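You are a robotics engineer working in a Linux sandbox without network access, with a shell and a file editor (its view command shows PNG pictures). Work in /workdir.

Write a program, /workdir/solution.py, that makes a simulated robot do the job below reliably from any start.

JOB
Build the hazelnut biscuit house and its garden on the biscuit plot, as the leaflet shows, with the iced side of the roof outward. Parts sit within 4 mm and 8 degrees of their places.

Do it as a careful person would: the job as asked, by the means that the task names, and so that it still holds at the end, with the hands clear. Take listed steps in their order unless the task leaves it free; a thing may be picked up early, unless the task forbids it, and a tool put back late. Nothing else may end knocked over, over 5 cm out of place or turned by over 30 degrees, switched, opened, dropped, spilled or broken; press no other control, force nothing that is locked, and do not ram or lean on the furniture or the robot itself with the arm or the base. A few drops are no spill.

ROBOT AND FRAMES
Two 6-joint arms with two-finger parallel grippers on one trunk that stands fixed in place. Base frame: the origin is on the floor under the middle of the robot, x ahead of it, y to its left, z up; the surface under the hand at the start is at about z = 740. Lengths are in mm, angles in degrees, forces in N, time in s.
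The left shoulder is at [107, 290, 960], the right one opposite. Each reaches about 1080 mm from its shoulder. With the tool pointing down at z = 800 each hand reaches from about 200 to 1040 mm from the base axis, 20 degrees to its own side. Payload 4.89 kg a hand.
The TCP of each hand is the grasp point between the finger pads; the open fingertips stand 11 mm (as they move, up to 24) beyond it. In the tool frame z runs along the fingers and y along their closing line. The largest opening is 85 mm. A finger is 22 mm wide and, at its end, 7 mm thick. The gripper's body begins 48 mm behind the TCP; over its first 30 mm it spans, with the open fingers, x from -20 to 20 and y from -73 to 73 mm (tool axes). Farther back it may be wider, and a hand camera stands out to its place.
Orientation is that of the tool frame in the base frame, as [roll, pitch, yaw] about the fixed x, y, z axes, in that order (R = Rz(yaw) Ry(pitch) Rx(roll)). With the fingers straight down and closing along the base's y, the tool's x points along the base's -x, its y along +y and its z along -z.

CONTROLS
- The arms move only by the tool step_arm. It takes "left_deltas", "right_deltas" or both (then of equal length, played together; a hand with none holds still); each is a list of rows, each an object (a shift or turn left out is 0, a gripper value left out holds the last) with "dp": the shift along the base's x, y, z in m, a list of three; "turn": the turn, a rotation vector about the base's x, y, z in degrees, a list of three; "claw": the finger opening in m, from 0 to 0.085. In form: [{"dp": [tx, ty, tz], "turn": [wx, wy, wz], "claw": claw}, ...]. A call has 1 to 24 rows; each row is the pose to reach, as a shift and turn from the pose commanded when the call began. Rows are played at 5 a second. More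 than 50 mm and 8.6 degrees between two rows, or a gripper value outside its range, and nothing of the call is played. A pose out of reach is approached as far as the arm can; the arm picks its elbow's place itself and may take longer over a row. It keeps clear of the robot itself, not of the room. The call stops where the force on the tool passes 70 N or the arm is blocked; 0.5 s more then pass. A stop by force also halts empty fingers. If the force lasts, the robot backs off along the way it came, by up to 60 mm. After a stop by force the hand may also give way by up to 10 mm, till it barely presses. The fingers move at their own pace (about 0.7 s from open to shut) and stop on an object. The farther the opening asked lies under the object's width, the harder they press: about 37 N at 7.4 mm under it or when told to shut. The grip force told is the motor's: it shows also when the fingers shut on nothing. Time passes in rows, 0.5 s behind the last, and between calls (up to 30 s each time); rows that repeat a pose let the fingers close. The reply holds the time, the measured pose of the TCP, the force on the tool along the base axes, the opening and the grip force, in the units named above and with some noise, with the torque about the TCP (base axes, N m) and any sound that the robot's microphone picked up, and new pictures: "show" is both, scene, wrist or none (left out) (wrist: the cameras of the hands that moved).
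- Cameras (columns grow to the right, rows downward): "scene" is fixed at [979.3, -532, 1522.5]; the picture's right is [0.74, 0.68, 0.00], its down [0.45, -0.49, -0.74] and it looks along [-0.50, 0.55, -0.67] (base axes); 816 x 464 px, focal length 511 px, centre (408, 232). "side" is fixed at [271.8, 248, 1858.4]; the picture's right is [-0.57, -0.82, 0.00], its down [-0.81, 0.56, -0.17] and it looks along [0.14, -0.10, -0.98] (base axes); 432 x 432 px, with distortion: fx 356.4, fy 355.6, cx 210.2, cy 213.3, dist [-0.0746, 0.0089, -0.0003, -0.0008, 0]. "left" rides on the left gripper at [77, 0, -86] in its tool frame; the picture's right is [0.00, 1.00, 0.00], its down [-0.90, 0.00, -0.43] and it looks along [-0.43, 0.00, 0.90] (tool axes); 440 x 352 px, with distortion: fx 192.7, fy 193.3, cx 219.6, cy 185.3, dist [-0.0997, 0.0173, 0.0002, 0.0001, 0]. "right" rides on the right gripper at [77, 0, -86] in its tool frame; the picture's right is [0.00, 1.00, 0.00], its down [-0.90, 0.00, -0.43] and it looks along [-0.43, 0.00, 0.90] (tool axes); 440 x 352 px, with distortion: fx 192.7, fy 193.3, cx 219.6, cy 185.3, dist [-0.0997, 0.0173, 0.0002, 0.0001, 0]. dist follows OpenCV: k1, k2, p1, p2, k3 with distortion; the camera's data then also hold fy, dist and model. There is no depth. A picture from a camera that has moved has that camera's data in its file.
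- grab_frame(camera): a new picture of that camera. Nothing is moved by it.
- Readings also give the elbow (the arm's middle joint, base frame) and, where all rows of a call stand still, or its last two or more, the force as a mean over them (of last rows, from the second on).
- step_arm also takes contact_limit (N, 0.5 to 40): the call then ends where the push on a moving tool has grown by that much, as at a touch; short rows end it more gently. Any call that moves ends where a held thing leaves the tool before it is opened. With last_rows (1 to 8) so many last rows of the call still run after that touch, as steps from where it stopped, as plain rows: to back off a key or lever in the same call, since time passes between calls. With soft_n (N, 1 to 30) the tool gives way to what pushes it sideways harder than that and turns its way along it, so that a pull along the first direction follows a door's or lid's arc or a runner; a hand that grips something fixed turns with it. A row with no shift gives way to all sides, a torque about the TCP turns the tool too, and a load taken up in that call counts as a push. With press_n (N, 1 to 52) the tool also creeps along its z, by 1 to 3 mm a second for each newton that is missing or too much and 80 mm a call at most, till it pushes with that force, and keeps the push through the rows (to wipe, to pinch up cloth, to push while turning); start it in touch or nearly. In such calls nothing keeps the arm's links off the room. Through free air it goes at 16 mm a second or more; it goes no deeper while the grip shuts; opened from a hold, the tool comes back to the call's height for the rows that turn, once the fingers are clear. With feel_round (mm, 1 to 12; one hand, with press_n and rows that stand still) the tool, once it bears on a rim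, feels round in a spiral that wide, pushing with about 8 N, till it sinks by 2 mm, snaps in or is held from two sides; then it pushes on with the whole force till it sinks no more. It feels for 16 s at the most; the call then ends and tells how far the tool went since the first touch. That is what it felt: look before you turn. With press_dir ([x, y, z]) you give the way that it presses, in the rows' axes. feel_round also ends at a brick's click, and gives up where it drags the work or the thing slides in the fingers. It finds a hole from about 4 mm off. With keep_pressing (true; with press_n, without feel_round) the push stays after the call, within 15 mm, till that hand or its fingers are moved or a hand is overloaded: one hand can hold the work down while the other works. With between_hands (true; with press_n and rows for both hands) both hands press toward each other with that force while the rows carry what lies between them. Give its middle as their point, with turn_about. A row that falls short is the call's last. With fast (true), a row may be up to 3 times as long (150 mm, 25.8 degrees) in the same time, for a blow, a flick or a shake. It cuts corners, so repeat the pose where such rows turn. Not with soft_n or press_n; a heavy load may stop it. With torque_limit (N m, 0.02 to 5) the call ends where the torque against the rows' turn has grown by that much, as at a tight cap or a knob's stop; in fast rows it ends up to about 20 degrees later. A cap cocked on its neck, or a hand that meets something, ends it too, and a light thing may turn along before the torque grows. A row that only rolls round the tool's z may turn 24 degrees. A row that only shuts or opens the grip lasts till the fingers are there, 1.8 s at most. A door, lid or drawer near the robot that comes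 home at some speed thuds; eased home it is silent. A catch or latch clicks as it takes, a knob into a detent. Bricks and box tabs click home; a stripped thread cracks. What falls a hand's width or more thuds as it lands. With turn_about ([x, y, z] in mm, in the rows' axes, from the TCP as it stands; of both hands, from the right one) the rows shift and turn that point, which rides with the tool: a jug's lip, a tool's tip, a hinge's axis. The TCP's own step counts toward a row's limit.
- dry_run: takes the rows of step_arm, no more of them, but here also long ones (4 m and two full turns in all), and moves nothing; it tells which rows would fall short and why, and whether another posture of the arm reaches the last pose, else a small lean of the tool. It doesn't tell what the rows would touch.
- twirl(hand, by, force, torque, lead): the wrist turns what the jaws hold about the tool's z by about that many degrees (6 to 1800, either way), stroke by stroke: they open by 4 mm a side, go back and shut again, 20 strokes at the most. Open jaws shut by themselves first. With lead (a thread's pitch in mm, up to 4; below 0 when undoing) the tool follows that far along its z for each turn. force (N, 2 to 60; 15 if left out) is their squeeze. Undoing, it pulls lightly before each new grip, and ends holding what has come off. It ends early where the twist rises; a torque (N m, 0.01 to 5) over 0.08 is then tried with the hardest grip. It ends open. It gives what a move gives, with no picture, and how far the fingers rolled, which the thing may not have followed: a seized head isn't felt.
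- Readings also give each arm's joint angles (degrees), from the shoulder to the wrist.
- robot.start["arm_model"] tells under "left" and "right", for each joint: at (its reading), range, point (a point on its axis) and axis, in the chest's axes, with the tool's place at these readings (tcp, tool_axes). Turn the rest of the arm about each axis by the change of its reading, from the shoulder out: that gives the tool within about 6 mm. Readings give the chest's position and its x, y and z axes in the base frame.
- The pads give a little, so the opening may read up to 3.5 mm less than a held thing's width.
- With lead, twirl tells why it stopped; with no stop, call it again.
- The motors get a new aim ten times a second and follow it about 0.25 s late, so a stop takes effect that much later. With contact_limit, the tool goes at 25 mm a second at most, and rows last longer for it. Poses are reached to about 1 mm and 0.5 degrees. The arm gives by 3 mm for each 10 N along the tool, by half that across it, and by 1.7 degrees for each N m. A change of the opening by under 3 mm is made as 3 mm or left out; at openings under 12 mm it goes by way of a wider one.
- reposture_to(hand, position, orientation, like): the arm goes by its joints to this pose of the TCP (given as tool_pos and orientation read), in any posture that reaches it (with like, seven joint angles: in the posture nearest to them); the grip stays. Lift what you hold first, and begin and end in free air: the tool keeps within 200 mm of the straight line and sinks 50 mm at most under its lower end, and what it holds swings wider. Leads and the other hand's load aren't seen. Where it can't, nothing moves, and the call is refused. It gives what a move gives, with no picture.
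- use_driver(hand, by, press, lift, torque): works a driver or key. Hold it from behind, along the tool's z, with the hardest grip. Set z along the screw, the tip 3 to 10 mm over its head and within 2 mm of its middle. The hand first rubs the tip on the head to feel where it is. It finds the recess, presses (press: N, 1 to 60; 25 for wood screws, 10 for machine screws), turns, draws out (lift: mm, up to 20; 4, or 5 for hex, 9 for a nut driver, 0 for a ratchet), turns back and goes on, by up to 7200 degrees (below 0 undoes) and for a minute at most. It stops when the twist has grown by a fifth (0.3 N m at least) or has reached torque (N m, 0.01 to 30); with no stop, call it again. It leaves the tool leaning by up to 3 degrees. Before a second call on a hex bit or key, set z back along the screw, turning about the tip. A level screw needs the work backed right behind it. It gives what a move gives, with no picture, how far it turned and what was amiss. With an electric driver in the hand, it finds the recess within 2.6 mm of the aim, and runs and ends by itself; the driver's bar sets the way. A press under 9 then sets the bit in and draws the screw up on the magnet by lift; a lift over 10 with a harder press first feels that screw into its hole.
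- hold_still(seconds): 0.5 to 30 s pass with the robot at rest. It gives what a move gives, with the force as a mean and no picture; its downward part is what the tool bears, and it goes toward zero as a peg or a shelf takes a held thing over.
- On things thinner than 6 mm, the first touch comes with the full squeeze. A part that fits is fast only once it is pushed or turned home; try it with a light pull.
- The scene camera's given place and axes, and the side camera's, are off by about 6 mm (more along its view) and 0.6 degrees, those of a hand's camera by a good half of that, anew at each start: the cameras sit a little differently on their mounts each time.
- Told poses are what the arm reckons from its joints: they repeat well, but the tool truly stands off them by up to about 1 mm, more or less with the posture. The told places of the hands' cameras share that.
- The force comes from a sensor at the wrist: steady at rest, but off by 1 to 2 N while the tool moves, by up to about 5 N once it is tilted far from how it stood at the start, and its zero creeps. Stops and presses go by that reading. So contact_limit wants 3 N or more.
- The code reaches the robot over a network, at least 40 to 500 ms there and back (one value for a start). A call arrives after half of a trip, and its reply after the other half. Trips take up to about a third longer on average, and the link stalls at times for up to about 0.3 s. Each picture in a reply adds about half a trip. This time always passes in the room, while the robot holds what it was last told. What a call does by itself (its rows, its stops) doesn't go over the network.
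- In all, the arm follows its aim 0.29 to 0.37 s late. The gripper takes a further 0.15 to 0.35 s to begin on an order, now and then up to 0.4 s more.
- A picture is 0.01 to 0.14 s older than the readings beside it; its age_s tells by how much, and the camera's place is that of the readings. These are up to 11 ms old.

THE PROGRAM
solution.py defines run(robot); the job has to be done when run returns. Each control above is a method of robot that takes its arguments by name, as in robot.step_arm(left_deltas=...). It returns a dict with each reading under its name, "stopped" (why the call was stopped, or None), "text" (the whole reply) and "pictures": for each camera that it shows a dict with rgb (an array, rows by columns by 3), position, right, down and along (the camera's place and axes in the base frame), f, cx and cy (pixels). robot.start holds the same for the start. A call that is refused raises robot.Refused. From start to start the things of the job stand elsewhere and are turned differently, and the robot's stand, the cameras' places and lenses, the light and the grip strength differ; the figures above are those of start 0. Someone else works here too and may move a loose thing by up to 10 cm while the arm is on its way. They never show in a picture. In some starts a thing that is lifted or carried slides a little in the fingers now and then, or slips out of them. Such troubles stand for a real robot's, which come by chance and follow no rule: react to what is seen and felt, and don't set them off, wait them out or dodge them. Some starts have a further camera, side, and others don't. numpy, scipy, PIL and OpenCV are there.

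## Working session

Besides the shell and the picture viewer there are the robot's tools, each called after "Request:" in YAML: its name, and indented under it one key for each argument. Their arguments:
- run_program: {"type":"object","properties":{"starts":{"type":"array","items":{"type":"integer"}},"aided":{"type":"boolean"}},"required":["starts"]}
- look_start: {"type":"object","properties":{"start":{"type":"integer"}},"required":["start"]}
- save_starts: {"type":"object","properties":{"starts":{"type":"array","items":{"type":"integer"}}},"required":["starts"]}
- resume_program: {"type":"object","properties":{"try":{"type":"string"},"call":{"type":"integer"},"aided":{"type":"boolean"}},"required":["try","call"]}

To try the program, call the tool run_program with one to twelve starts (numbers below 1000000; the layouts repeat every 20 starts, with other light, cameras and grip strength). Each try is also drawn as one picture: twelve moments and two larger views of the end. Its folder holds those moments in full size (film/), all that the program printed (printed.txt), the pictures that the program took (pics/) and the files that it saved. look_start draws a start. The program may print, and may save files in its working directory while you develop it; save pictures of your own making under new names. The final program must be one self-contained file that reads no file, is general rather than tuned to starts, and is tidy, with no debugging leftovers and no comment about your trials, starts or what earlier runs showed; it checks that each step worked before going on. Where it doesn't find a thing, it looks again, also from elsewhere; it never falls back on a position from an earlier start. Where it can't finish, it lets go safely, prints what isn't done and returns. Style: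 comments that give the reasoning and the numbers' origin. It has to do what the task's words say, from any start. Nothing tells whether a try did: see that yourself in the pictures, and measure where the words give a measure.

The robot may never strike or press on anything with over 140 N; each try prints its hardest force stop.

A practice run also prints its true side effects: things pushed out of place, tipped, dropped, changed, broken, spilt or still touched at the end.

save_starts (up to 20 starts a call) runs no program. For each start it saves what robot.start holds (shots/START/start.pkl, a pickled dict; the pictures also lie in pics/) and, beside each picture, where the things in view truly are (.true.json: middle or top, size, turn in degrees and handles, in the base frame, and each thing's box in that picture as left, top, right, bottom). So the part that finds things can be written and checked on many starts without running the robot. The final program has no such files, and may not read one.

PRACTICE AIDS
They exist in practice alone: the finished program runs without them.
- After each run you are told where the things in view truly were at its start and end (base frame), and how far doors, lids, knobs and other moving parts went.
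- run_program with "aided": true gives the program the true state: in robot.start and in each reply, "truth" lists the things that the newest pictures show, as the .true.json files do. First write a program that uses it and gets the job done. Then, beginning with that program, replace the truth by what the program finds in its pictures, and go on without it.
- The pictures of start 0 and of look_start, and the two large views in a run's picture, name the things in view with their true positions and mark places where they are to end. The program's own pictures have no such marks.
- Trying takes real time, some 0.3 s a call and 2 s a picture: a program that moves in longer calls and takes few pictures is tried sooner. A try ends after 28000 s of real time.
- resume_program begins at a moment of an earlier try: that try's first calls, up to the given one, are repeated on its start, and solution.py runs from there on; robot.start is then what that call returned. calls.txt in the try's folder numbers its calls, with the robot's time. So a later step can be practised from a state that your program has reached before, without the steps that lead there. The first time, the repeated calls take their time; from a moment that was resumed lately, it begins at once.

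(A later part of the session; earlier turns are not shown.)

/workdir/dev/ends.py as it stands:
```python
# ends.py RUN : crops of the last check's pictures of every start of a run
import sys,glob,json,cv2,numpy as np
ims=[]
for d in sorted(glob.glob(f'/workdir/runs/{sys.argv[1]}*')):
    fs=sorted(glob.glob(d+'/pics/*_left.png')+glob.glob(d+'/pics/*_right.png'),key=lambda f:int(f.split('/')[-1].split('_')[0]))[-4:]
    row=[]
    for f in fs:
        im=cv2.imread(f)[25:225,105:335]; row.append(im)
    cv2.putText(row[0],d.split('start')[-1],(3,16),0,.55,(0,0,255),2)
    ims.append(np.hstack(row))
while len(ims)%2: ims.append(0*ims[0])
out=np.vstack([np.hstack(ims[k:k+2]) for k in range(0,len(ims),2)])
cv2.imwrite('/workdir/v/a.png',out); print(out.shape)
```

View /workdir/v/a.png

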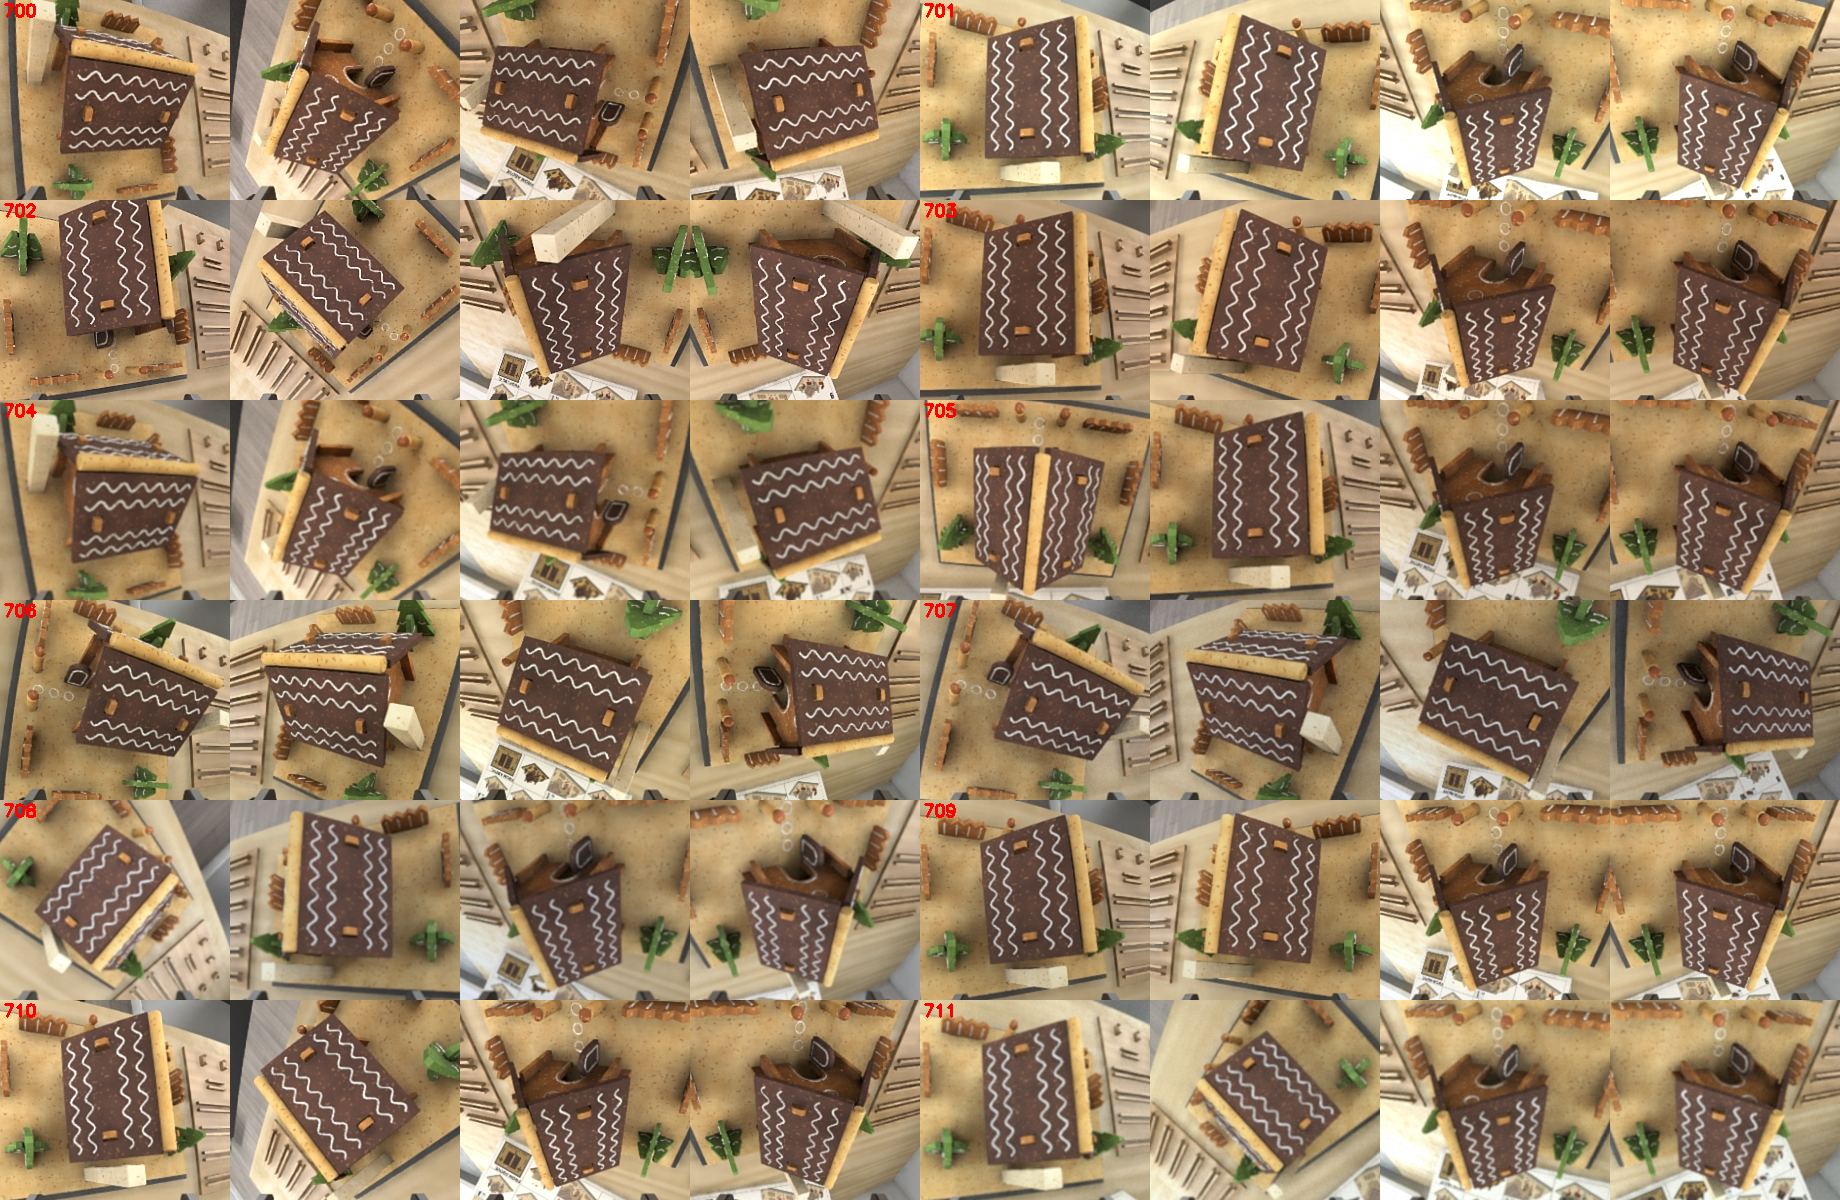

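Request:
run_program:
  starts: [712,713,714,715,716,717,718,719,842,865,886,910]

```text
start 712: the program ran to its end; ended at 1228 s after 694 calls; force stops 0; side effects: none; picture: runs/057_start712/film.png
truly, at the start (base frame, mm): biscuit plot middle [667.0, -44.0, 750.0], turned 177.0 degrees; biscuit wall middle [518.0, -385.0, 785.0], turned -87.0 degrees; window gable middle [772.0, -370.0, 808.0], turned -87.0 degrees; roof panel middle [670.0, -376.0, 796.0], turned 70.0 degrees; fir tree foot middle [725.0, 285.0, 775.0], turned -90.0 degrees; fir tree crown middle [776.0, 285.0, 786.0], turned -90.0 degrees; gate post middle [572.0, 315.0, 776.0], turned -90.0 degrees; biscuit wall middle [569.0, -382.0, 785.0], turned -87.0 degrees; doorway gable middle [721.0, -373.0, 808.0], turned -87.0 degrees; roof panel middle [619.0, -379.0, 796.0], turned 70.0 degrees; fir tree foot middle [725.0, 185.0, 775.0], turned -90.0 degrees; fir tree crown middle [776.0, 185.0, 786.0], turned -90.0 degrees; gate post middle [521.0, 315.0, 776.0], turned -90.0 degrees; biscuit fence middle [674.0, 285.0, 768.0], turned -90.0 degrees; biscuit fence middle [674.0, 185.0, 768.0], turned -90.0 degrees; biscuit fence middle [623.0, 285.0, 768.0], turned -90.0 degrees
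truly, at the end (base frame, mm): biscuit plot middle [667.0, -44.0, 750.0], turned 177.0 degrees; biscuit wall middle [714.0, -61.0, 788.0], turned -93.0 degrees; window gable middle [665.0, -104.0, 820.0], turned -3.0 degrees; roof panel middle [705.0, -60.0, 847.0], turned 177.0 degrees; fir tree foot middle [777.0, -110.0, 779.0], turned -3.0 degrees; fir tree crown middle [777.0, -109.0, 798.0], turned -93.0 degrees; gate post middle [699.0, 55.0, 778.0], turned -93.0 degrees; biscuit wall middle [618.0, -56.0, 788.0], turned -93.0 degrees; doorway gable middle [669.0, -12.0, 820.0], turned -3.0 degrees; roof panel middle [629.0, -57.0, 847.0], turned -3.0 degrees; fir tree foot middle [553.0, -98.0, 779.0], turned 177.0 degrees; fir tree crown middle [552.0, -99.0, 798.0], turned -93.0 degrees; gate post middle [647.0, 57.0, 778.0], turned -92.0 degrees; biscuit fence middle [802.0, -16.0, 771.0], turned -93.0 degrees; biscuit fence middle [758.0, 51.0, 771.0], turned -3.0 degrees; biscuit fence middle [538.0, -2.0, 771.0], turned -93.0 degrees
The house and its garden are built.

start 713: the program ran to its end; ended at 937 s after 597 calls; force stops 0; side effects: none; picture: runs/057_start713/film.png
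truly, at the start (base frame, mm): biscuit plot middle [613.0, -87.0, 750.0], turned -89.0 degrees; biscuit wall middle [471.0, -348.0, 785.0], turned -90.0 degrees; window gable middle [726.0, -348.0, 808.0], turned -90.0 degrees; roof panel middle [624.0, -348.0, 796.0], turned 67.0 degrees; fir tree foot middle [673.0, 284.0, 775.0], turned -88.0 degrees; fir tree crown middle [724.0, 286.0, 786.0], turned -88.0 degrees; gate post middle [519.0, 308.0, 776.0], turned -88.0 degrees; biscuit wall middle [522.0, -348.0, 785.0], turned -90.0 degrees; doorway gable middle [675.0, -348.0, 808.0], turned -90.0 degrees; roof panel middle [573.0, -348.0, 796.0], turned 67.0 degrees; fir tree foot middle [677.0, 184.0, 775.0], turned -88.0 degrees; fir tree crown middle [728.0, 186.0, 786.0], turned -88.0 degrees; gate post middle [468.0, 306.0, 776.0], turned -88.0 degrees; biscuit fence middle [622.0, 282.0, 768.0], turned -88.0 degrees; biscuit fence middle [626.0, 182.0, 768.0], turned -88.0 degrees; biscuit fence middle [571.0, 280.0, 768.0], turned -88.0 degrees
truly, at the end (base frame, mm): biscuit plot middle [613.0, -87.0, 750.0], turned -89.0 degrees; biscuit wall middle [628.0, -39.0, 788.0], turned -179.0 degrees; window gable middle [675.0, -85.0, 820.0], turned -89.0 degrees; roof panel middle [628.0, -48.0, 847.0], turned -89.0 degrees; fir tree foot middle [672.0, 26.0, 779.0], turned -89.0 degrees; fir tree crown middle [671.0, 26.0, 798.0], turned 1.0 degrees; gate post middle [513.0, -63.0, 778.0], turned -133.0 degrees; biscuit wall middle [630.0, -135.0, 788.0], turned -179.0 degrees; doorway gable middle [583.0, -86.0, 820.0], turned -89.0 degrees; roof panel middle [630.0, -124.0, 847.0], turned 91.0 degrees; fir tree foot middle [675.0, -198.0,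 779.0], turned -89.0 degrees; fir tree crown middle [675.0, -198.0, 798.0], turned 1.0 degrees; gate post middle [514.0, -115.0, 778.0], turned -134.0 degrees; biscuit fence middle [511.0, -4.0, 771.0], turned -89.0 degrees; biscuit fence middle [514.0, -173.0, 771.0], turned -89.0 degrees; biscuit fence middle [581.0, -220.0, 771.0], turned -179.0 degrees
The house and its garden are built.

start 714: the program ran to its end; ended at 1161 s after 676 calls; force stops 0; side effects: none; picture: runs/057_start714/film.png
truly, at the start (base frame, mm): biscuit plot middle [548.0, 77.0, 750.0], turned -93.0 degrees; biscuit wall middle [430.0, -212.0, 785.0], turned -89.0 degrees; window gable middle [685.0, -208.0, 808.0], turned -89.0 degrees; roof panel middle [583.0, -210.0, 796.0], turned 68.0 degrees; fir tree foot middle [625.0, 431.0, 775.0], turned -89.0 degrees; fir tree crown middle [676.0, 431.0, 786.0], turned -89.0 degrees; gate post middle [472.0, 459.0, 776.0], turned -89.0 degrees; biscuit wall middle [481.0, -211.0, 785.0], turned -89.0 degrees; doorway gable middle [634.0, -209.0, 808.0], turned -89.0 degrees; roof panel middle [532.0, -210.0, 796.0], turned 68.0 degrees; fir tree foot middle [627.0, 331.0, 775.0], turned -89.0 degrees; fir tree crown middle [678.0, 331.0, 786.0], turned -89.0 degrees; gate post middle [421.0, 458.0, 776.0], turned -89.0 degrees; biscuit fence middle [574.0, 430.0, 768.0], turned -89.0 degrees; biscuit fence middle [576.0, 330.0, 768.0], turned -89.0 degrees; biscuit fence middle [523.0, 429.0, 768.0], turned -89.0 degrees
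truly, at the end (base frame, mm): biscuit plot middle [548.0, 77.0, 750.0], turned -93.0 degrees; biscuit wall middle [565.0, 124.0, 788.0], turned -3.0 degrees; window gable middle [608.0, 74.0, 820.0], turned -93.0 degrees; roof panel middle [564.0, 115.0, 847.0], turned -93.0 degrees; fir tree foot middle [615.0, 186.0, 779.0], turned -93.0 degrees; fir tree crown middle [614.0, 186.0, 798.0], turned -3.0 degrees; gate post middle [450.0, 108.0, 778.0], turned -72.0 degrees; biscuit wall middle [560.0, 28.0, 788.0], turned -3.0 degrees; doorway gable middle [517.0, 80.0, 820.0], turned -93.0 degrees; roof panel middle [559.0, 39.0, 847.0], turned 87.0 degrees; fir tree foot middle [602.0, -38.0, 779.0], turned -93.0 degrees; fir tree crown middle [601.0, -38.0, 798.0], turned -3.0 degrees; gate post middle [447.0, 56.0, 778.0], turned -93.0 degrees; biscuit fence middle [453.0, 166.0, 771.0], turned -93.0 degrees; biscuit fence middle [443.0, -3.0, 771.0], turned -93.0 degrees; biscuit fence middle [520.0, 211.0, 771.0], turned -3.0 degrees
Left gate post: the post slipped out of the fingers.
The house and its garden are built.

start 715: the program ran to its end; ended at 1581 s after 972 calls; force stops 0; side effects: none; picture: runs/057_start715/film.png
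truly, at the start (base frame, mm): biscuit plot middle [487.0, -57.0, 750.0], turned -93.0 degrees; biscuit wall middle [385.0, -404.0, 785.0], turned -75.0 degrees; window gable middle [632.0, -340.0, 808.0], turned -75.0 degrees; roof panel middle [533.0, -366.0, 796.0], turned 81.0 degrees; fir tree foot middle [575.0, 285.0, 775.0], turned -90.0 degrees; fir tree crown middle [626.0, 285.0, 786.0], turned -90.0 degrees; gate post middle [422.0, 315.0, 776.0], turned -90.0 degrees; biscuit wall middle [434.0, -391.0, 785.0], turned -75.0 degrees; doorway gable middle [582.0, -353.0, 808.0], turned -75.0 degrees; roof panel middle [484.0, -378.0, 796.0], turned 81.0 degrees; fir tree foot middle [575.0, 185.0, 775.0], turned -90.0 degrees; fir tree crown middle [626.0, 185.0, 786.0], turned -90.0 degrees; gate post middle [371.0, 315.0, 776.0], turned -90.0 degrees; biscuit fence middle [524.0, 285.0, 768.0], turned -90.0 degrees; biscuit fence middle [524.0, 185.0, 768.0], turned -90.0 degrees; biscuit fence middle [473.0, 285.0, 768.0], turned -90.0 degrees
truly, at the end (base frame, mm): biscuit plot middle [487.0, -57.0, 750.0], turned -93.0 degrees; biscuit wall middle [506.0, -10.0, 788.0], turned -3.0 degrees; window gable middle [549.0, -59.0, 820.0], turned -93.0 degrees; roof panel middle [501.0, -95.0, 847.0], turned 87.0 degrees; fir tree foot middle [553.0, 52.0, 779.0], turned -93.0 degrees; fir tree crown middle [552.0, 52.0, 798.0], turned -2.0 degrees; gate post middle [386.0, -79.0, 778.0], turned -138.0 degrees; biscuit wall middle [501.0, -105.0, 788.0], turned -3.0 degrees; doorway gable middle [458.0, -54.0, 820.0], turned -93.0 degrees; roof panel middle [506.0, -18.0, 847.0], turned -93.0 degrees; fir tree foot middle [541.0, -172.0, 779.0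], turned -93.0 degrees; fir tree crown middle [541.0, -172.0, 798.0], turned -3.0 degrees; gate post middle [389.0, -26.0, 778.0], turned -138.0 degrees; biscuit fence middle [391.0, 33.0, 771.0], turned -93.0 degrees; biscuit fence middle [383.0, -137.0, 771.0], turned -93.0 degrees; biscuit fence middle [458.0, 77.0, 771.0], turned -3.0 degrees
Looking again: the plot is not clearly seen.
Right roof panel: the right roof panel does not go in.
Left fir foot: the foot slipped out of the fingers.
The house and its garden are built.

start 716: the program ran to its end; ended at 1554 s after 854 calls; force stops 0; side effects: none; picture: runs/057_start716/film.png
truly, at the start (base frame, mm): biscuit plot middle [613.0, 38.0, 750.0], turned -86.0 degrees; biscuit wall middle [421.0, -248.0, 785.0], turned -90.0 degrees; window gable middle [676.0, -248.0, 808.0], turned -90.0 degrees; roof panel middle [574.0, -248.0, 796.0], turned 67.0 degrees; fir tree foot middle [625.0, 386.0, 775.0], turned -90.0 degrees; fir tree crown middle [676.0, 386.0, 786.0], turned -90.0 degrees; gate post middle [472.0, 415.0, 776.0], turned -90.0 degrees; biscuit wall middle [472.0, -248.0, 785.0], turned -90.0 degrees; doorway gable middle [625.0, -248.0, 808.0], turned -90.0 degrees; roof panel middle [523.0, -248.0, 796.0], turned 67.0 degrees; fir tree foot middle [626.0, 286.0, 775.0], turned -90.0 degrees; fir tree crown middle [677.0, 286.0, 786.0], turned -90.0 degrees; gate post middle [421.0, 415.0, 776.0], turned -90.0 degrees; biscuit fence middle [574.0, 386.0, 768.0], turned -90.0 degrees; biscuit fence middle [575.0, 286.0, 768.0], turned -90.0 degrees; biscuit fence middle [523.0, 385.0, 768.0], turned -90.0 degrees
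truly, at the end (base frame, mm): biscuit plot middle [531.0, 27.0, 750.0], turned -79.0 degrees; biscuit wall middle [537.0, 78.0, 788.0], turned -169.0 degrees; window gable middle [590.0, 40.0, 820.0], turned -79.0 degrees; roof panel middle [553.0, -6.0, 847.0], turned 101.0 degrees; fir tree foot middle [569.0, 149.0, 779.0], turned -80.0 degrees; fir tree crown middle [568.0, 149.0, 798.0], turned -170.0 degrees; gate post middle [437.0, -17.0, 778.0], turned -169.0 degrees; biscuit wall middle [555.0, -16.0, 788.0], turned -169.0 degrees; doorway gable middle [500.0, 23.0, 820.0], turned -79.0 degrees; roof panel middle [539.0, 69.0, 846.0], turned -79.0 degrees; fir tree foot middle [609.0, -72.0, 779.0], turned -79.0 degrees; fir tree crown middle [610.0, -73.0, 798.0], turned -170.0 degrees; gate post middle [427.0, 35.0, 778.0], turned -169.0 degrees; biscuit fence middle [416.0, 93.0, 771.0], turned -80.0 degrees; biscuit fence middle [447.0, -75.0, 771.0], turned -79.0 degrees; biscuit fence middle [471.0, 151.0, 771.0], turned -170.0 degrees
Left wall: the left wall does not go in.
Left wall: the plot was not where it should be.
The house and its garden are built.

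start 717: the program ran to its end; ended at 904 s after 578 calls; force stops 0; side effects: none; picture: runs/057_start717/film.png
truly, at the start (base frame, mm): biscuit plot middle [589.0, 93.0, 750.0], turned -89.0 degrees; biscuit wall middle [474.0, -192.0, 785.0], turned -92.0 degrees; window gable middle [728.0, -199.0, 808.0], turned -92.0 degrees; roof panel middle [626.0, -196.0, 796.0], turned 65.0 degrees; fir tree foot middle [675.0, 435.0, 775.0], turned -90.0 degrees; fir tree crown middle [726.0, 435.0, 786.0], turned -90.0 degrees; gate post middle [522.0, 465.0, 776.0], turned -90.0 degrees; biscuit wall middle [525.0, -193.0, 785.0], turned -92.0 degrees; doorway gable middle [677.0, -197.0, 808.0], turned -92.0 degrees; roof panel middle [575.0, -195.0, 796.0], turned 65.0 degrees; fir tree foot middle [675.0, 335.0, 775.0], turned -90.0 degrees; fir tree crown middle [726.0, 335.0, 786.0], turned -90.0 degrees; gate post middle [471.0, 465.0, 776.0], turned -90.0 degrees; biscuit fence middle [624.0, 435.0, 768.0], turned -90.0 degrees; biscuit fence middle [624.0, 335.0, 768.0], turned -90.0 degrees; biscuit fence middle [573.0, 435.0, 768.0], turned -90.0 degrees
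truly, at the end (base frame, mm): biscuit plot middle [589.0, 93.0, 750.0], turned -89.0 degrees; biscuit wall middle [602.0, 142.0, 788.0], turned -178.0 degrees; window gable middle [649.0, 96.0, 820.0], turned -88.0 degrees; roof panel middle [602.0, 133.0, 847.0], turned -88.0 degrees; fir tree foot middle [646.0, 206.0, 779.0], turned -88.0 degrees; fir tree crown middle [646.0, 206.0, 798.0], turned -178.0 degrees; gate post middle [489.0, 64.0, 778.0], turned -89.0 degrees; biscuit wall middle [604.0, 46.0, 788.0], turned -178.0 degrees; doorway gable middle [557.0, 93.0, 820.0], turned -88.0 degrees; roof panel middle [605.0, 56.0, 847.0], turned 92.0 degrees; fir tree foot middle [651.0, -18.0, 779.0], turned -88.0 degrees; fir tree crown middle [652.0, -19.0, 798.0], turned -178.0 degrees; gate post middle [488.0, 117.0, 778.0], turned -88.0 degrees; biscuit fence middle [487.0, 175.0, 771.0], turned -88.0 degrees; biscuit fence middle [491.0, 5.0, 771.0], turned -88.0 degrees; biscuit fence middle [551.0, 223.0, 771.0], turned -178.0 degrees
The house and its garden are built.

start 718: the program ran to its end; ended at 1076 s after 643 calls; force stops 0; side effects: none; picture: runs/057_start718/film.png
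truly, at the start (base frame, mm): biscuit plot middle [489.0, 23.0, 750.0], turned 88.0 degrees; biscuit wall middle [432.0, -260.0, 785.0], turned -91.0 degrees; window gable middle [687.0, -262.0, 808.0], turned -91.0 degrees; roof panel middle [585.0, -261.0, 796.0], turned 66.0 degrees; fir tree foot middle [625.0, 385.0, 775.0], turned -90.0 degrees; fir tree crown middle [676.0, 385.0, 786.0], turned -90.0 degrees; gate post middle [472.0, 415.0, 776.0], turned -90.0 degrees; biscuit wall middle [483.0, -261.0, 785.0], turned -91.0 degrees; doorway gable middle [636.0, -262.0, 808.0], turned -91.0 degrees; roof panel middle [534.0, -261.0, 796.0], turned 66.0 degrees; fir tree foot middle [625.0, 285.0, 775.0], turned -90.0 degrees; fir tree crown middle [676.0, 285.0, 786.0], turned -90.0 degrees; gate post middle [421.0, 415.0, 776.0], turned -90.0 degrees; biscuit fence middle [574.0, 385.0, 768.0], turned -90.0 degrees; biscuit fence middle [574.0, 285.0, 768.0], turned -90.0 degrees; biscuit fence middle [523.0, 385.0, 768.0], turned -90.0 degrees
truly, at the end (base frame, mm): biscuit plot middle [489.0, 23.0, 750.0], turned 88.0 degrees; biscuit wall middle [472.0, -25.0, 788.0], turned -1.0 degrees; window gable middle [427.0, 24.0, 820.0], turned -91.0 degrees; roof panel middle [474.0, 61.0, 847.0], turned -91.0 degrees; fir tree foot middle [426.0, -87.0, 779.0], turned -91.0 degrees; fir tree crown middle [426.0, -86.0, 798.0], turned 179.0 degrees; gate post middle [588.0, -6.0, 778.0], turned -91.0 degrees; biscuit wall middle [475.0, 71.0, 788.0], turned -1.0 degrees; doorway gable middle [519.0, 22.0, 820.0], turned -91.0 degrees; roof panel middle [472.0, -16.0, 847.0], turned 89.0 degrees; fir tree foot middle [432.0, 137.0, 779.0], turned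 -92.0 degrees; fir tree crown middle [433.0, 137.0, 798.0], turned -2.0 degrees; gate post middle [590.0, 46.0, 778.0], turned -91.0 degrees; biscuit fence middle [587.0, -65.0, 771.0], turned -91.0 degrees; biscuit fence middle [592.0, 105.0, 771.0], turned -91.0 degrees; biscuit fence middle [521.0, -110.0, 771.0], turned -2.0 degrees
The house and its garden are built.

start 719: the program ran to its end; ended at 928 s after 603 calls; force stops 0; side effects: none; picture: runs/057_start719/film.png
truly, at the start (base frame, mm): biscuit plot middle [601.0, -24.0, 750.0], turned -89.0 degrees; biscuit wall middle [433.0, -372.0, 785.0], turned -73.0 degrees; window gable middle [677.0, -298.0, 808.0], turned -73.0 degrees; roof panel middle [580.0, -328.0, 796.0], turned 84.0 degrees; fir tree foot middle [625.0, 335.0, 775.0], turned -90.0 degrees; fir tree crown middle [676.0, 335.0, 786.0], turned -90.0 degrees; gate post middle [472.0, 365.0, 776.0], turned -90.0 degrees; biscuit wall middle [482.0, -357.0, 785.0], turned -73.0 degrees; doorway gable middle [629.0, -313.0, 808.0], turned -73.0 degrees; roof panel middle [531.0, -343.0, 796.0], turned 84.0 degrees; fir tree foot middle [625.0, 235.0, 775.0], turned -90.0 degrees; fir tree crown middle [676.0, 235.0, 786.0], turned -90.0 degrees; gate post middle [421.0, 365.0, 776.0], turned -90.0 degrees; biscuit fence middle [574.0, 335.0, 768.0], turned -90.0 degrees; biscuit fence middle [574.0, 235.0, 768.0], turned -90.0 degrees; biscuit fence middle [523.0, 335.0, 768.0], turned -90.0 degrees
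truly, at the end (base frame, mm): biscuit plot middle [601.0, -24.0, 750.0], turned -89.0 degrees; biscuit wall middle [615.0, 23.0, 788.0], turned 1.0 degrees; window gable middle [662.0, -24.0, 820.0], turned -89.0 degrees; roof panel middle [616.0, 13.0, 847.0], turned -89.0 degrees; fir tree foot middle [660.0, 88.0, 779.0], turned -89.0 degrees; fir tree crown middle [660.0, 89.0, 798.0], turned -179.0 degrees; gate post middle [501.0, 0.0, 778.0], turned -134.0 degrees; biscuit wall middle [617.0, -73.0, 788.0], turned 1.0 degrees; doorway gable middle [570.0, -26.0, 820.0], turned -89.0 degrees; roof panel middle [616.0, -63.0, 847.0], turned 91.0 degrees; fir tree foot middle [663.0, -135.0, 779.0], turned -89.0 degrees; fir tree crown middle [663.0, -135.0, 798.0], turned -179.0 degrees; gate post middle [502.0, -52.0, 778.0], turned -134.0 degrees; biscuit fence middle [564.0, 107.0, 771.0], turned -179.0 degrees; biscuit fence middle [568.0, -157.0, 771.0], turned -179.0 degrees; biscuit fence middle [500.0, 59.0, 771.0], turned -89.0 degrees
The house and its garden are built.

start 842: the program ran to its end; ended at 939 s after 603 calls; force stops 0; side effects: none; picture: runs/057_start842/film.png
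truly, at the start (base frame, mm): biscuit plot middle [635.0, -74.0, 750.0], turned 90.0 degrees; biscuit wall middle [469.0, -351.0, 785.0], turned -89.0 degrees; window gable middle [724.0, -347.0, 808.0], turned -89.0 degrees; roof panel middle [622.0, -349.0, 796.0], turned 68.0 degrees; fir tree foot middle [675.0, 285.0, 775.0], turned -90.0 degrees; fir tree crown middle [726.0, 285.0, 786.0], turned -90.0 degrees; gate post middle [522.0, 315.0, 776.0], turned -90.0 degrees; biscuit wall middle [520.0, -350.0, 785.0], turned -89.0 degrees; doorway gable middle [673.0, -348.0, 808.0], turned -89.0 degrees; roof panel middle [571.0, -349.0, 796.0], turned 68.0 degrees; fir tree foot middle [675.0, 185.0, 775.0], turned -90.0 degrees; fir tree crown middle [726.0, 185.0, 786.0], turned -90.0 degrees; gate post middle [471.0, 315.0, 776.0], turned -90.0 degrees; biscuit fence middle [624.0, 285.0, 768.0], turned -90.0 degrees; biscuit fence middle [624.0, 185.0, 768.0], turned -90.0 degrees; biscuit fence middle [573.0, 285.0, 768.0], turned -90.0 degrees
truly, at the end (base frame, mm): biscuit plot middle [635.0, -74.0, 750.0], turned 90.0 degrees; biscuit wall middle [619.0, -123.0, 788.0], turned 0.0 degrees; window gable middle [574.0, -75.0, 820.0], turned -90.0 degrees; roof panel middle [619.0, -114.0, 847.0], turned 90.0 degrees; fir tree foot middle [574.0, -185.0, 779.0], turned -90.0 degrees; fir tree crown middle [574.0, -186.0, 798.0], turned 180.0 degrees; gate post middle [735.0, -100.0, 778.0], turned -90.0 degrees; biscuit wall middle [620.0, -27.0, 788.0], turned 0.0 degrees; doorway gable middle [665.0, -76.0, 820.0], turned -91.0 degrees; roof panel middle [621.0, -37.0, 847.0], turned -90.0 degrees; fir tree foot middle [575.0, 38.0, 779.0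], turned -90.0 degrees; fir tree crown middle [575.0, 39.0, 798.0], turned 0.0 degrees; gate post middle [735.0, -48.0, 778.0], turned -89.0 degrees; biscuit fence middle [670.0, -206.0, 771.0], turned 0.0 degrees; biscuit fence middle [670.0, 58.0, 771.0], turned 0.0 degrees; biscuit fence middle [735.0, 10.0, 771.0], turned -90.0 degrees
The house and its garden are built.

start 865: the program ran to its end; ended at 1175 s after 707 calls; force stops 0; side effects: none; picture: runs/057_start865/film.png
truly, at the start (base frame, mm): biscuit plot middle [687.0, -68.0, 750.0], turned -96.0 degrees; biscuit wall middle [520.0, -381.0, 785.0], turned -86.0 degrees; window gable middle [774.0, -365.0, 808.0], turned -86.0 degrees; roof panel middle [672.0, -371.0, 796.0], turned 71.0 degrees; fir tree foot middle [725.0, 285.0, 775.0], turned -90.0 degrees; fir tree crown middle [776.0, 285.0, 786.0], turned -90.0 degrees; gate post middle [572.0, 315.0, 776.0], turned -90.0 degrees; biscuit wall middle [571.0, -378.0, 785.0], turned -86.0 degrees; doorway gable middle [723.0, -368.0, 808.0], turned -86.0 degrees; roof panel middle [622.0, -374.0, 796.0], turned 71.0 degrees; fir tree foot middle [725.0, 185.0, 775.0], turned -90.0 degrees; fir tree crown middle [776.0, 185.0, 786.0], turned -90.0 degrees; gate post middle [521.0, 315.0, 776.0], turned -90.0 degrees; biscuit fence middle [674.0, 285.0, 768.0], turned -90.0 degrees; biscuit fence middle [674.0, 185.0, 768.0], turned -90.0 degrees; biscuit fence middle [623.0, 285.0, 768.0], turned -90.0 degrees
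truly, at the end (base frame, mm): biscuit plot middle [687.0, -68.0, 750.0], turned -96.0 degrees; biscuit wall middle [706.0, -21.0, 788.0], turned -6.0 degrees; window gable middle [747.0, -73.0, 820.0], turned -96.0 degrees; roof panel middle [706.0, -30.0, 847.0], turned -96.0 degrees; fir tree foot middle [758.0, 38.0, 779.0], turned -96.0 degrees; fir tree crown middle [758.0, 38.0, 798.0], turned -6.0 degrees; gate post middle [590.0, -33.0, 778.0], turned -96.0 degrees; biscuit wall middle [696.0, -117.0, 788.0], turned -6.0 degrees; doorway gable middle [655.0, -64.0, 820.0], turned -96.0 degrees; roof panel middle [697.0, -106.0, 847.0], turned 84.0 degrees; fir tree foot middle [736.0, -186.0, 779.0], turned -96.0 degrees; fir tree crown middle [736.0, -186.0, 798.0], turned -6.0 degrees; gate post middle [585.0, -84.0, 778.0], turned -141.0 degrees; biscuit fence middle [665.0, 66.0, 771.0], turned -6.0 degrees; biscuit fence middle [579.0, -144.0, 771.0], turned -96.0 degrees; biscuit fence middle [640.0, -197.0, 771.0], turned 174.0 degrees
The house and its garden are built.

start 886: the program ran to its end; ended at 856 s after 585 calls; force stops 0; side effects: none; picture: runs/057_start886/film.png
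truly, at the start (base frame, mm): biscuit plot middle [497.0, 46.0, 750.0], turned -11.0 degrees; biscuit wall middle [371.0, -248.0, 785.0], turned -86.0 degrees; window gable middle [625.0, -231.0, 808.0], turned -86.0 degrees; roof panel middle [524.0, -238.0, 796.0], turned 71.0 degrees; fir tree foot middle [583.0, 387.0, 775.0], turned -94.0 degrees; fir tree crown middle [634.0, 383.0, 786.0], turned -94.0 degrees; gate post middle [432.0, 428.0, 776.0], turned -94.0 degrees; biscuit wall middle [422.0, -245.0, 785.0], turned -86.0 degrees; doorway gable middle [574.0, -234.0, 808.0], turned -86.0 degrees; roof panel middle [473.0, -241.0, 796.0], turned 71.0 degrees; fir tree foot middle [575.0, 287.0, 775.0], turned -94.0 degrees; fir tree crown middle [626.0, 283.0, 786.0], turned -94.0 degrees; gate post middle [382.0, 432.0, 776.0], turned -94.0 degrees; biscuit fence middle [532.0, 391.0, 768.0], turned -94.0 degrees; biscuit fence middle [525.0, 291.0, 768.0], turned -94.0 degrees; biscuit fence middle [481.0, 394.0, 768.0], turned -94.0 degrees
truly, at the end (base frame, mm): biscuit plot middle [497.0, 46.0, 750.0], turned -11.0 degrees; biscuit wall middle [452.0, 71.0, 788.0], turned -101.0 degrees; window gable middle [508.0, 107.0, 820.0], turned -11.0 degrees; roof panel middle [536.0, 54.0, 847.0], turned 169.0 degrees; fir tree foot middle [399.0, 127.0, 779.0], turned -11.0 degrees; fir tree crown middle [399.0, 127.0, 798.0], turned -101.0 degrees; gate post middle [453.0, -47.0, 778.0], turned -101.0 degrees; biscuit wall middle [547.0, 52.0, 788.0], turned -101.0 degrees; doorway gable middle [490.0, 17.0, 820.0], turned -11.0 degrees; roof panel middle [461.0, 69.0, 847.0], turned -11.0 degrees; fir tree foot middle [619.0, 84.0, 779.0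], turned -11.0 degrees; fir tree crown middle [619.0, 84.0, 798.0], turned -101.0 degrees; gate post middle [504.0, -57.0, 778.0], turned -101.0 degrees; biscuit fence middle [620.0, -13.0, 771.0], turned -101.0 degrees; biscuit fence middle [563.0, -68.0, 771.0], turned -11.0 degrees; biscuit fence middle [362.0, 38.0, 771.0], turned -101.0 degrees
The house and its garden are built.

start 910: the program ran to its end; ended at 955 s after 623 calls; force stops 0; side effects: none; picture: runs/057_start910/film.png
truly, at the start (base frame, mm): biscuit plot middle [481.0, -22.0, 750.0], turned -91.0 degrees; biscuit wall middle [371.0, -328.0, 785.0], turned -87.0 degrees; window gable middle [626.0, -316.0, 808.0], turned -87.0 degrees; roof panel middle [524.0, -321.0, 796.0], turned 70.0 degrees; fir tree foot middle [575.0, 335.0, 775.0], turned -90.0 degrees; fir tree crown middle [626.0, 335.0, 786.0], turned -90.0 degrees; gate post middle [422.0, 365.0, 776.0], turned -90.0 degrees; biscuit wall middle [422.0, -326.0, 785.0], turned -87.0 degrees; doorway gable middle [575.0, -319.0, 808.0], turned -87.0 degrees; roof panel middle [473.0, -323.0, 796.0], turned 70.0 degrees; fir tree foot middle [575.0, 235.0, 775.0], turned -90.0 degrees; fir tree crown middle [626.0, 235.0, 786.0], turned -90.0 degrees; gate post middle [371.0, 365.0, 776.0], turned -90.0 degrees; biscuit fence middle [524.0, 335.0, 768.0], turned -90.0 degrees; biscuit fence middle [524.0, 235.0, 768.0], turned -90.0 degrees; biscuit fence middle [473.0, 335.0, 768.0], turned -90.0 degrees
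truly, at the end (base frame, mm): biscuit plot middle [481.0, -22.0, 750.0], turned -91.0 degrees; biscuit wall middle [497.0, 26.0, 788.0], turned -1.0 degrees; window gable middle [542.0, -22.0, 820.0], turned -91.0 degrees; roof panel middle [496.0, -60.0, 847.0], turned 89.0 degrees; fir tree foot middle [542.0, 89.0, 779.0], turned -91.0 degrees; fir tree crown middle [541.0, 88.0, 798.0], turned -1.0 degrees; gate post middle [382.0, 6.0, 778.0], turned -136.0 degrees; biscuit wall middle [495.0, -70.0, 788.0], turned -1.0 degrees; doorway gable middle [450.0, -20.0, 820.0], turned -91.0 degrees; roof panel middle [496.0, 17.0, 847.0], turned -91.0 degrees; fir tree foot middle [539.0, -134.0, 779.0], turned -91.0 degrees; fir tree crown middle [538.0, -135.0, 798.0], turned -1.0 degrees; gate post middle [380.0, -47.0, 778.0], turned -136.0 degrees; biscuit fence middle [382.0, 65.0, 771.0], turned -91.0 degrees; biscuit fence middle [380.0, -106.0, 771.0], turned -91.0 degrees; biscuit fence middle [448.0, 111.0, 771.0], turned -1.0 degrees
The house and its garden are built.
```

```bash
cd /workdir/dev && md5sum ../solution.py ../runs/057_start712/solution.py; ./py ends.py 057; cat ../runs/057_start716/printed.txt; head -60 ../runs/057_start716/calls.txt | cut -c1-160
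```

```text
c6f8c9e01cd98203fb3b02e11bc16b88  ../solution.py
c6f8c9e01cd98203fb3b02e11bc16b88  ../runs/057_start712/solution.py
(1200, 1840, 3)
Left wall: the left wall does not go in.
Left wall: the plot was not where it should be.
The house and its garden are built.
1 9.9 s dry_run
2 10.5 s dry_run
3 13.9 s step_arm
4 14.3 s dry_run
5 18.3 s step_arm
6 18.6 s grab_frame
7 19.0 s dry_run
8 22.2 s step_arm
9 22.4 s grab_frame
10 22.8 s dry_run
11 26.2 s step_arm
12 26.5 s grab_frame
13 26.9 s dry_run
14 28.9 s step_arm
15 29.2 s grab_frame
16 29.6 s dry_run
17 32.8 s step_arm
18 33.1 s grab_frame
19 33.5 s dry_run
20 36.7 s step_arm
21 36.9 s grab_frame
22 38.4 s dry_run
23 42.8 s step_arm
24 43.1 s grab_frame
25 43.5 s dry_run
26 46.3 s step_arm
27 46.6 s grab_frame
28 48.8 s dry_run
29 52.1 s step_arm
30 52.5 s dry_run
31 56.7 s step_arm
32 56.9 s grab_frame
33 57.4 s dry_run
34 60.6 s step_arm
35 60.9 s grab_frame
36 61.3 s dry_run
37 64.7 s step_arm
38 65.0 s grab_frame
39 65.4 s dry_run
40 67.3 s step_arm
41 67.6 s grab_frame
42 68.1 s dry_run
43 71.3 s step_arm
44 71.6 s grab_frame
45 72.0 s dry_run
46 75.3 s step_arm
47 75.5 s grab_frame
48 76.8 s dry_run
49 81.3 s step_arm
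50 81.5 s grab_frame
51 81.9 s dry_run
52 84.7 s step_arm
53 84.9 s grab_frame
54 93.1 s dry_run
55 97.7 s step_arm
56 98.0 s grab_frame
57 98.5 s dry_run
58 100.5 s step_arm
59 100.7 s grab_frame
60 101.3 s dry_run
```

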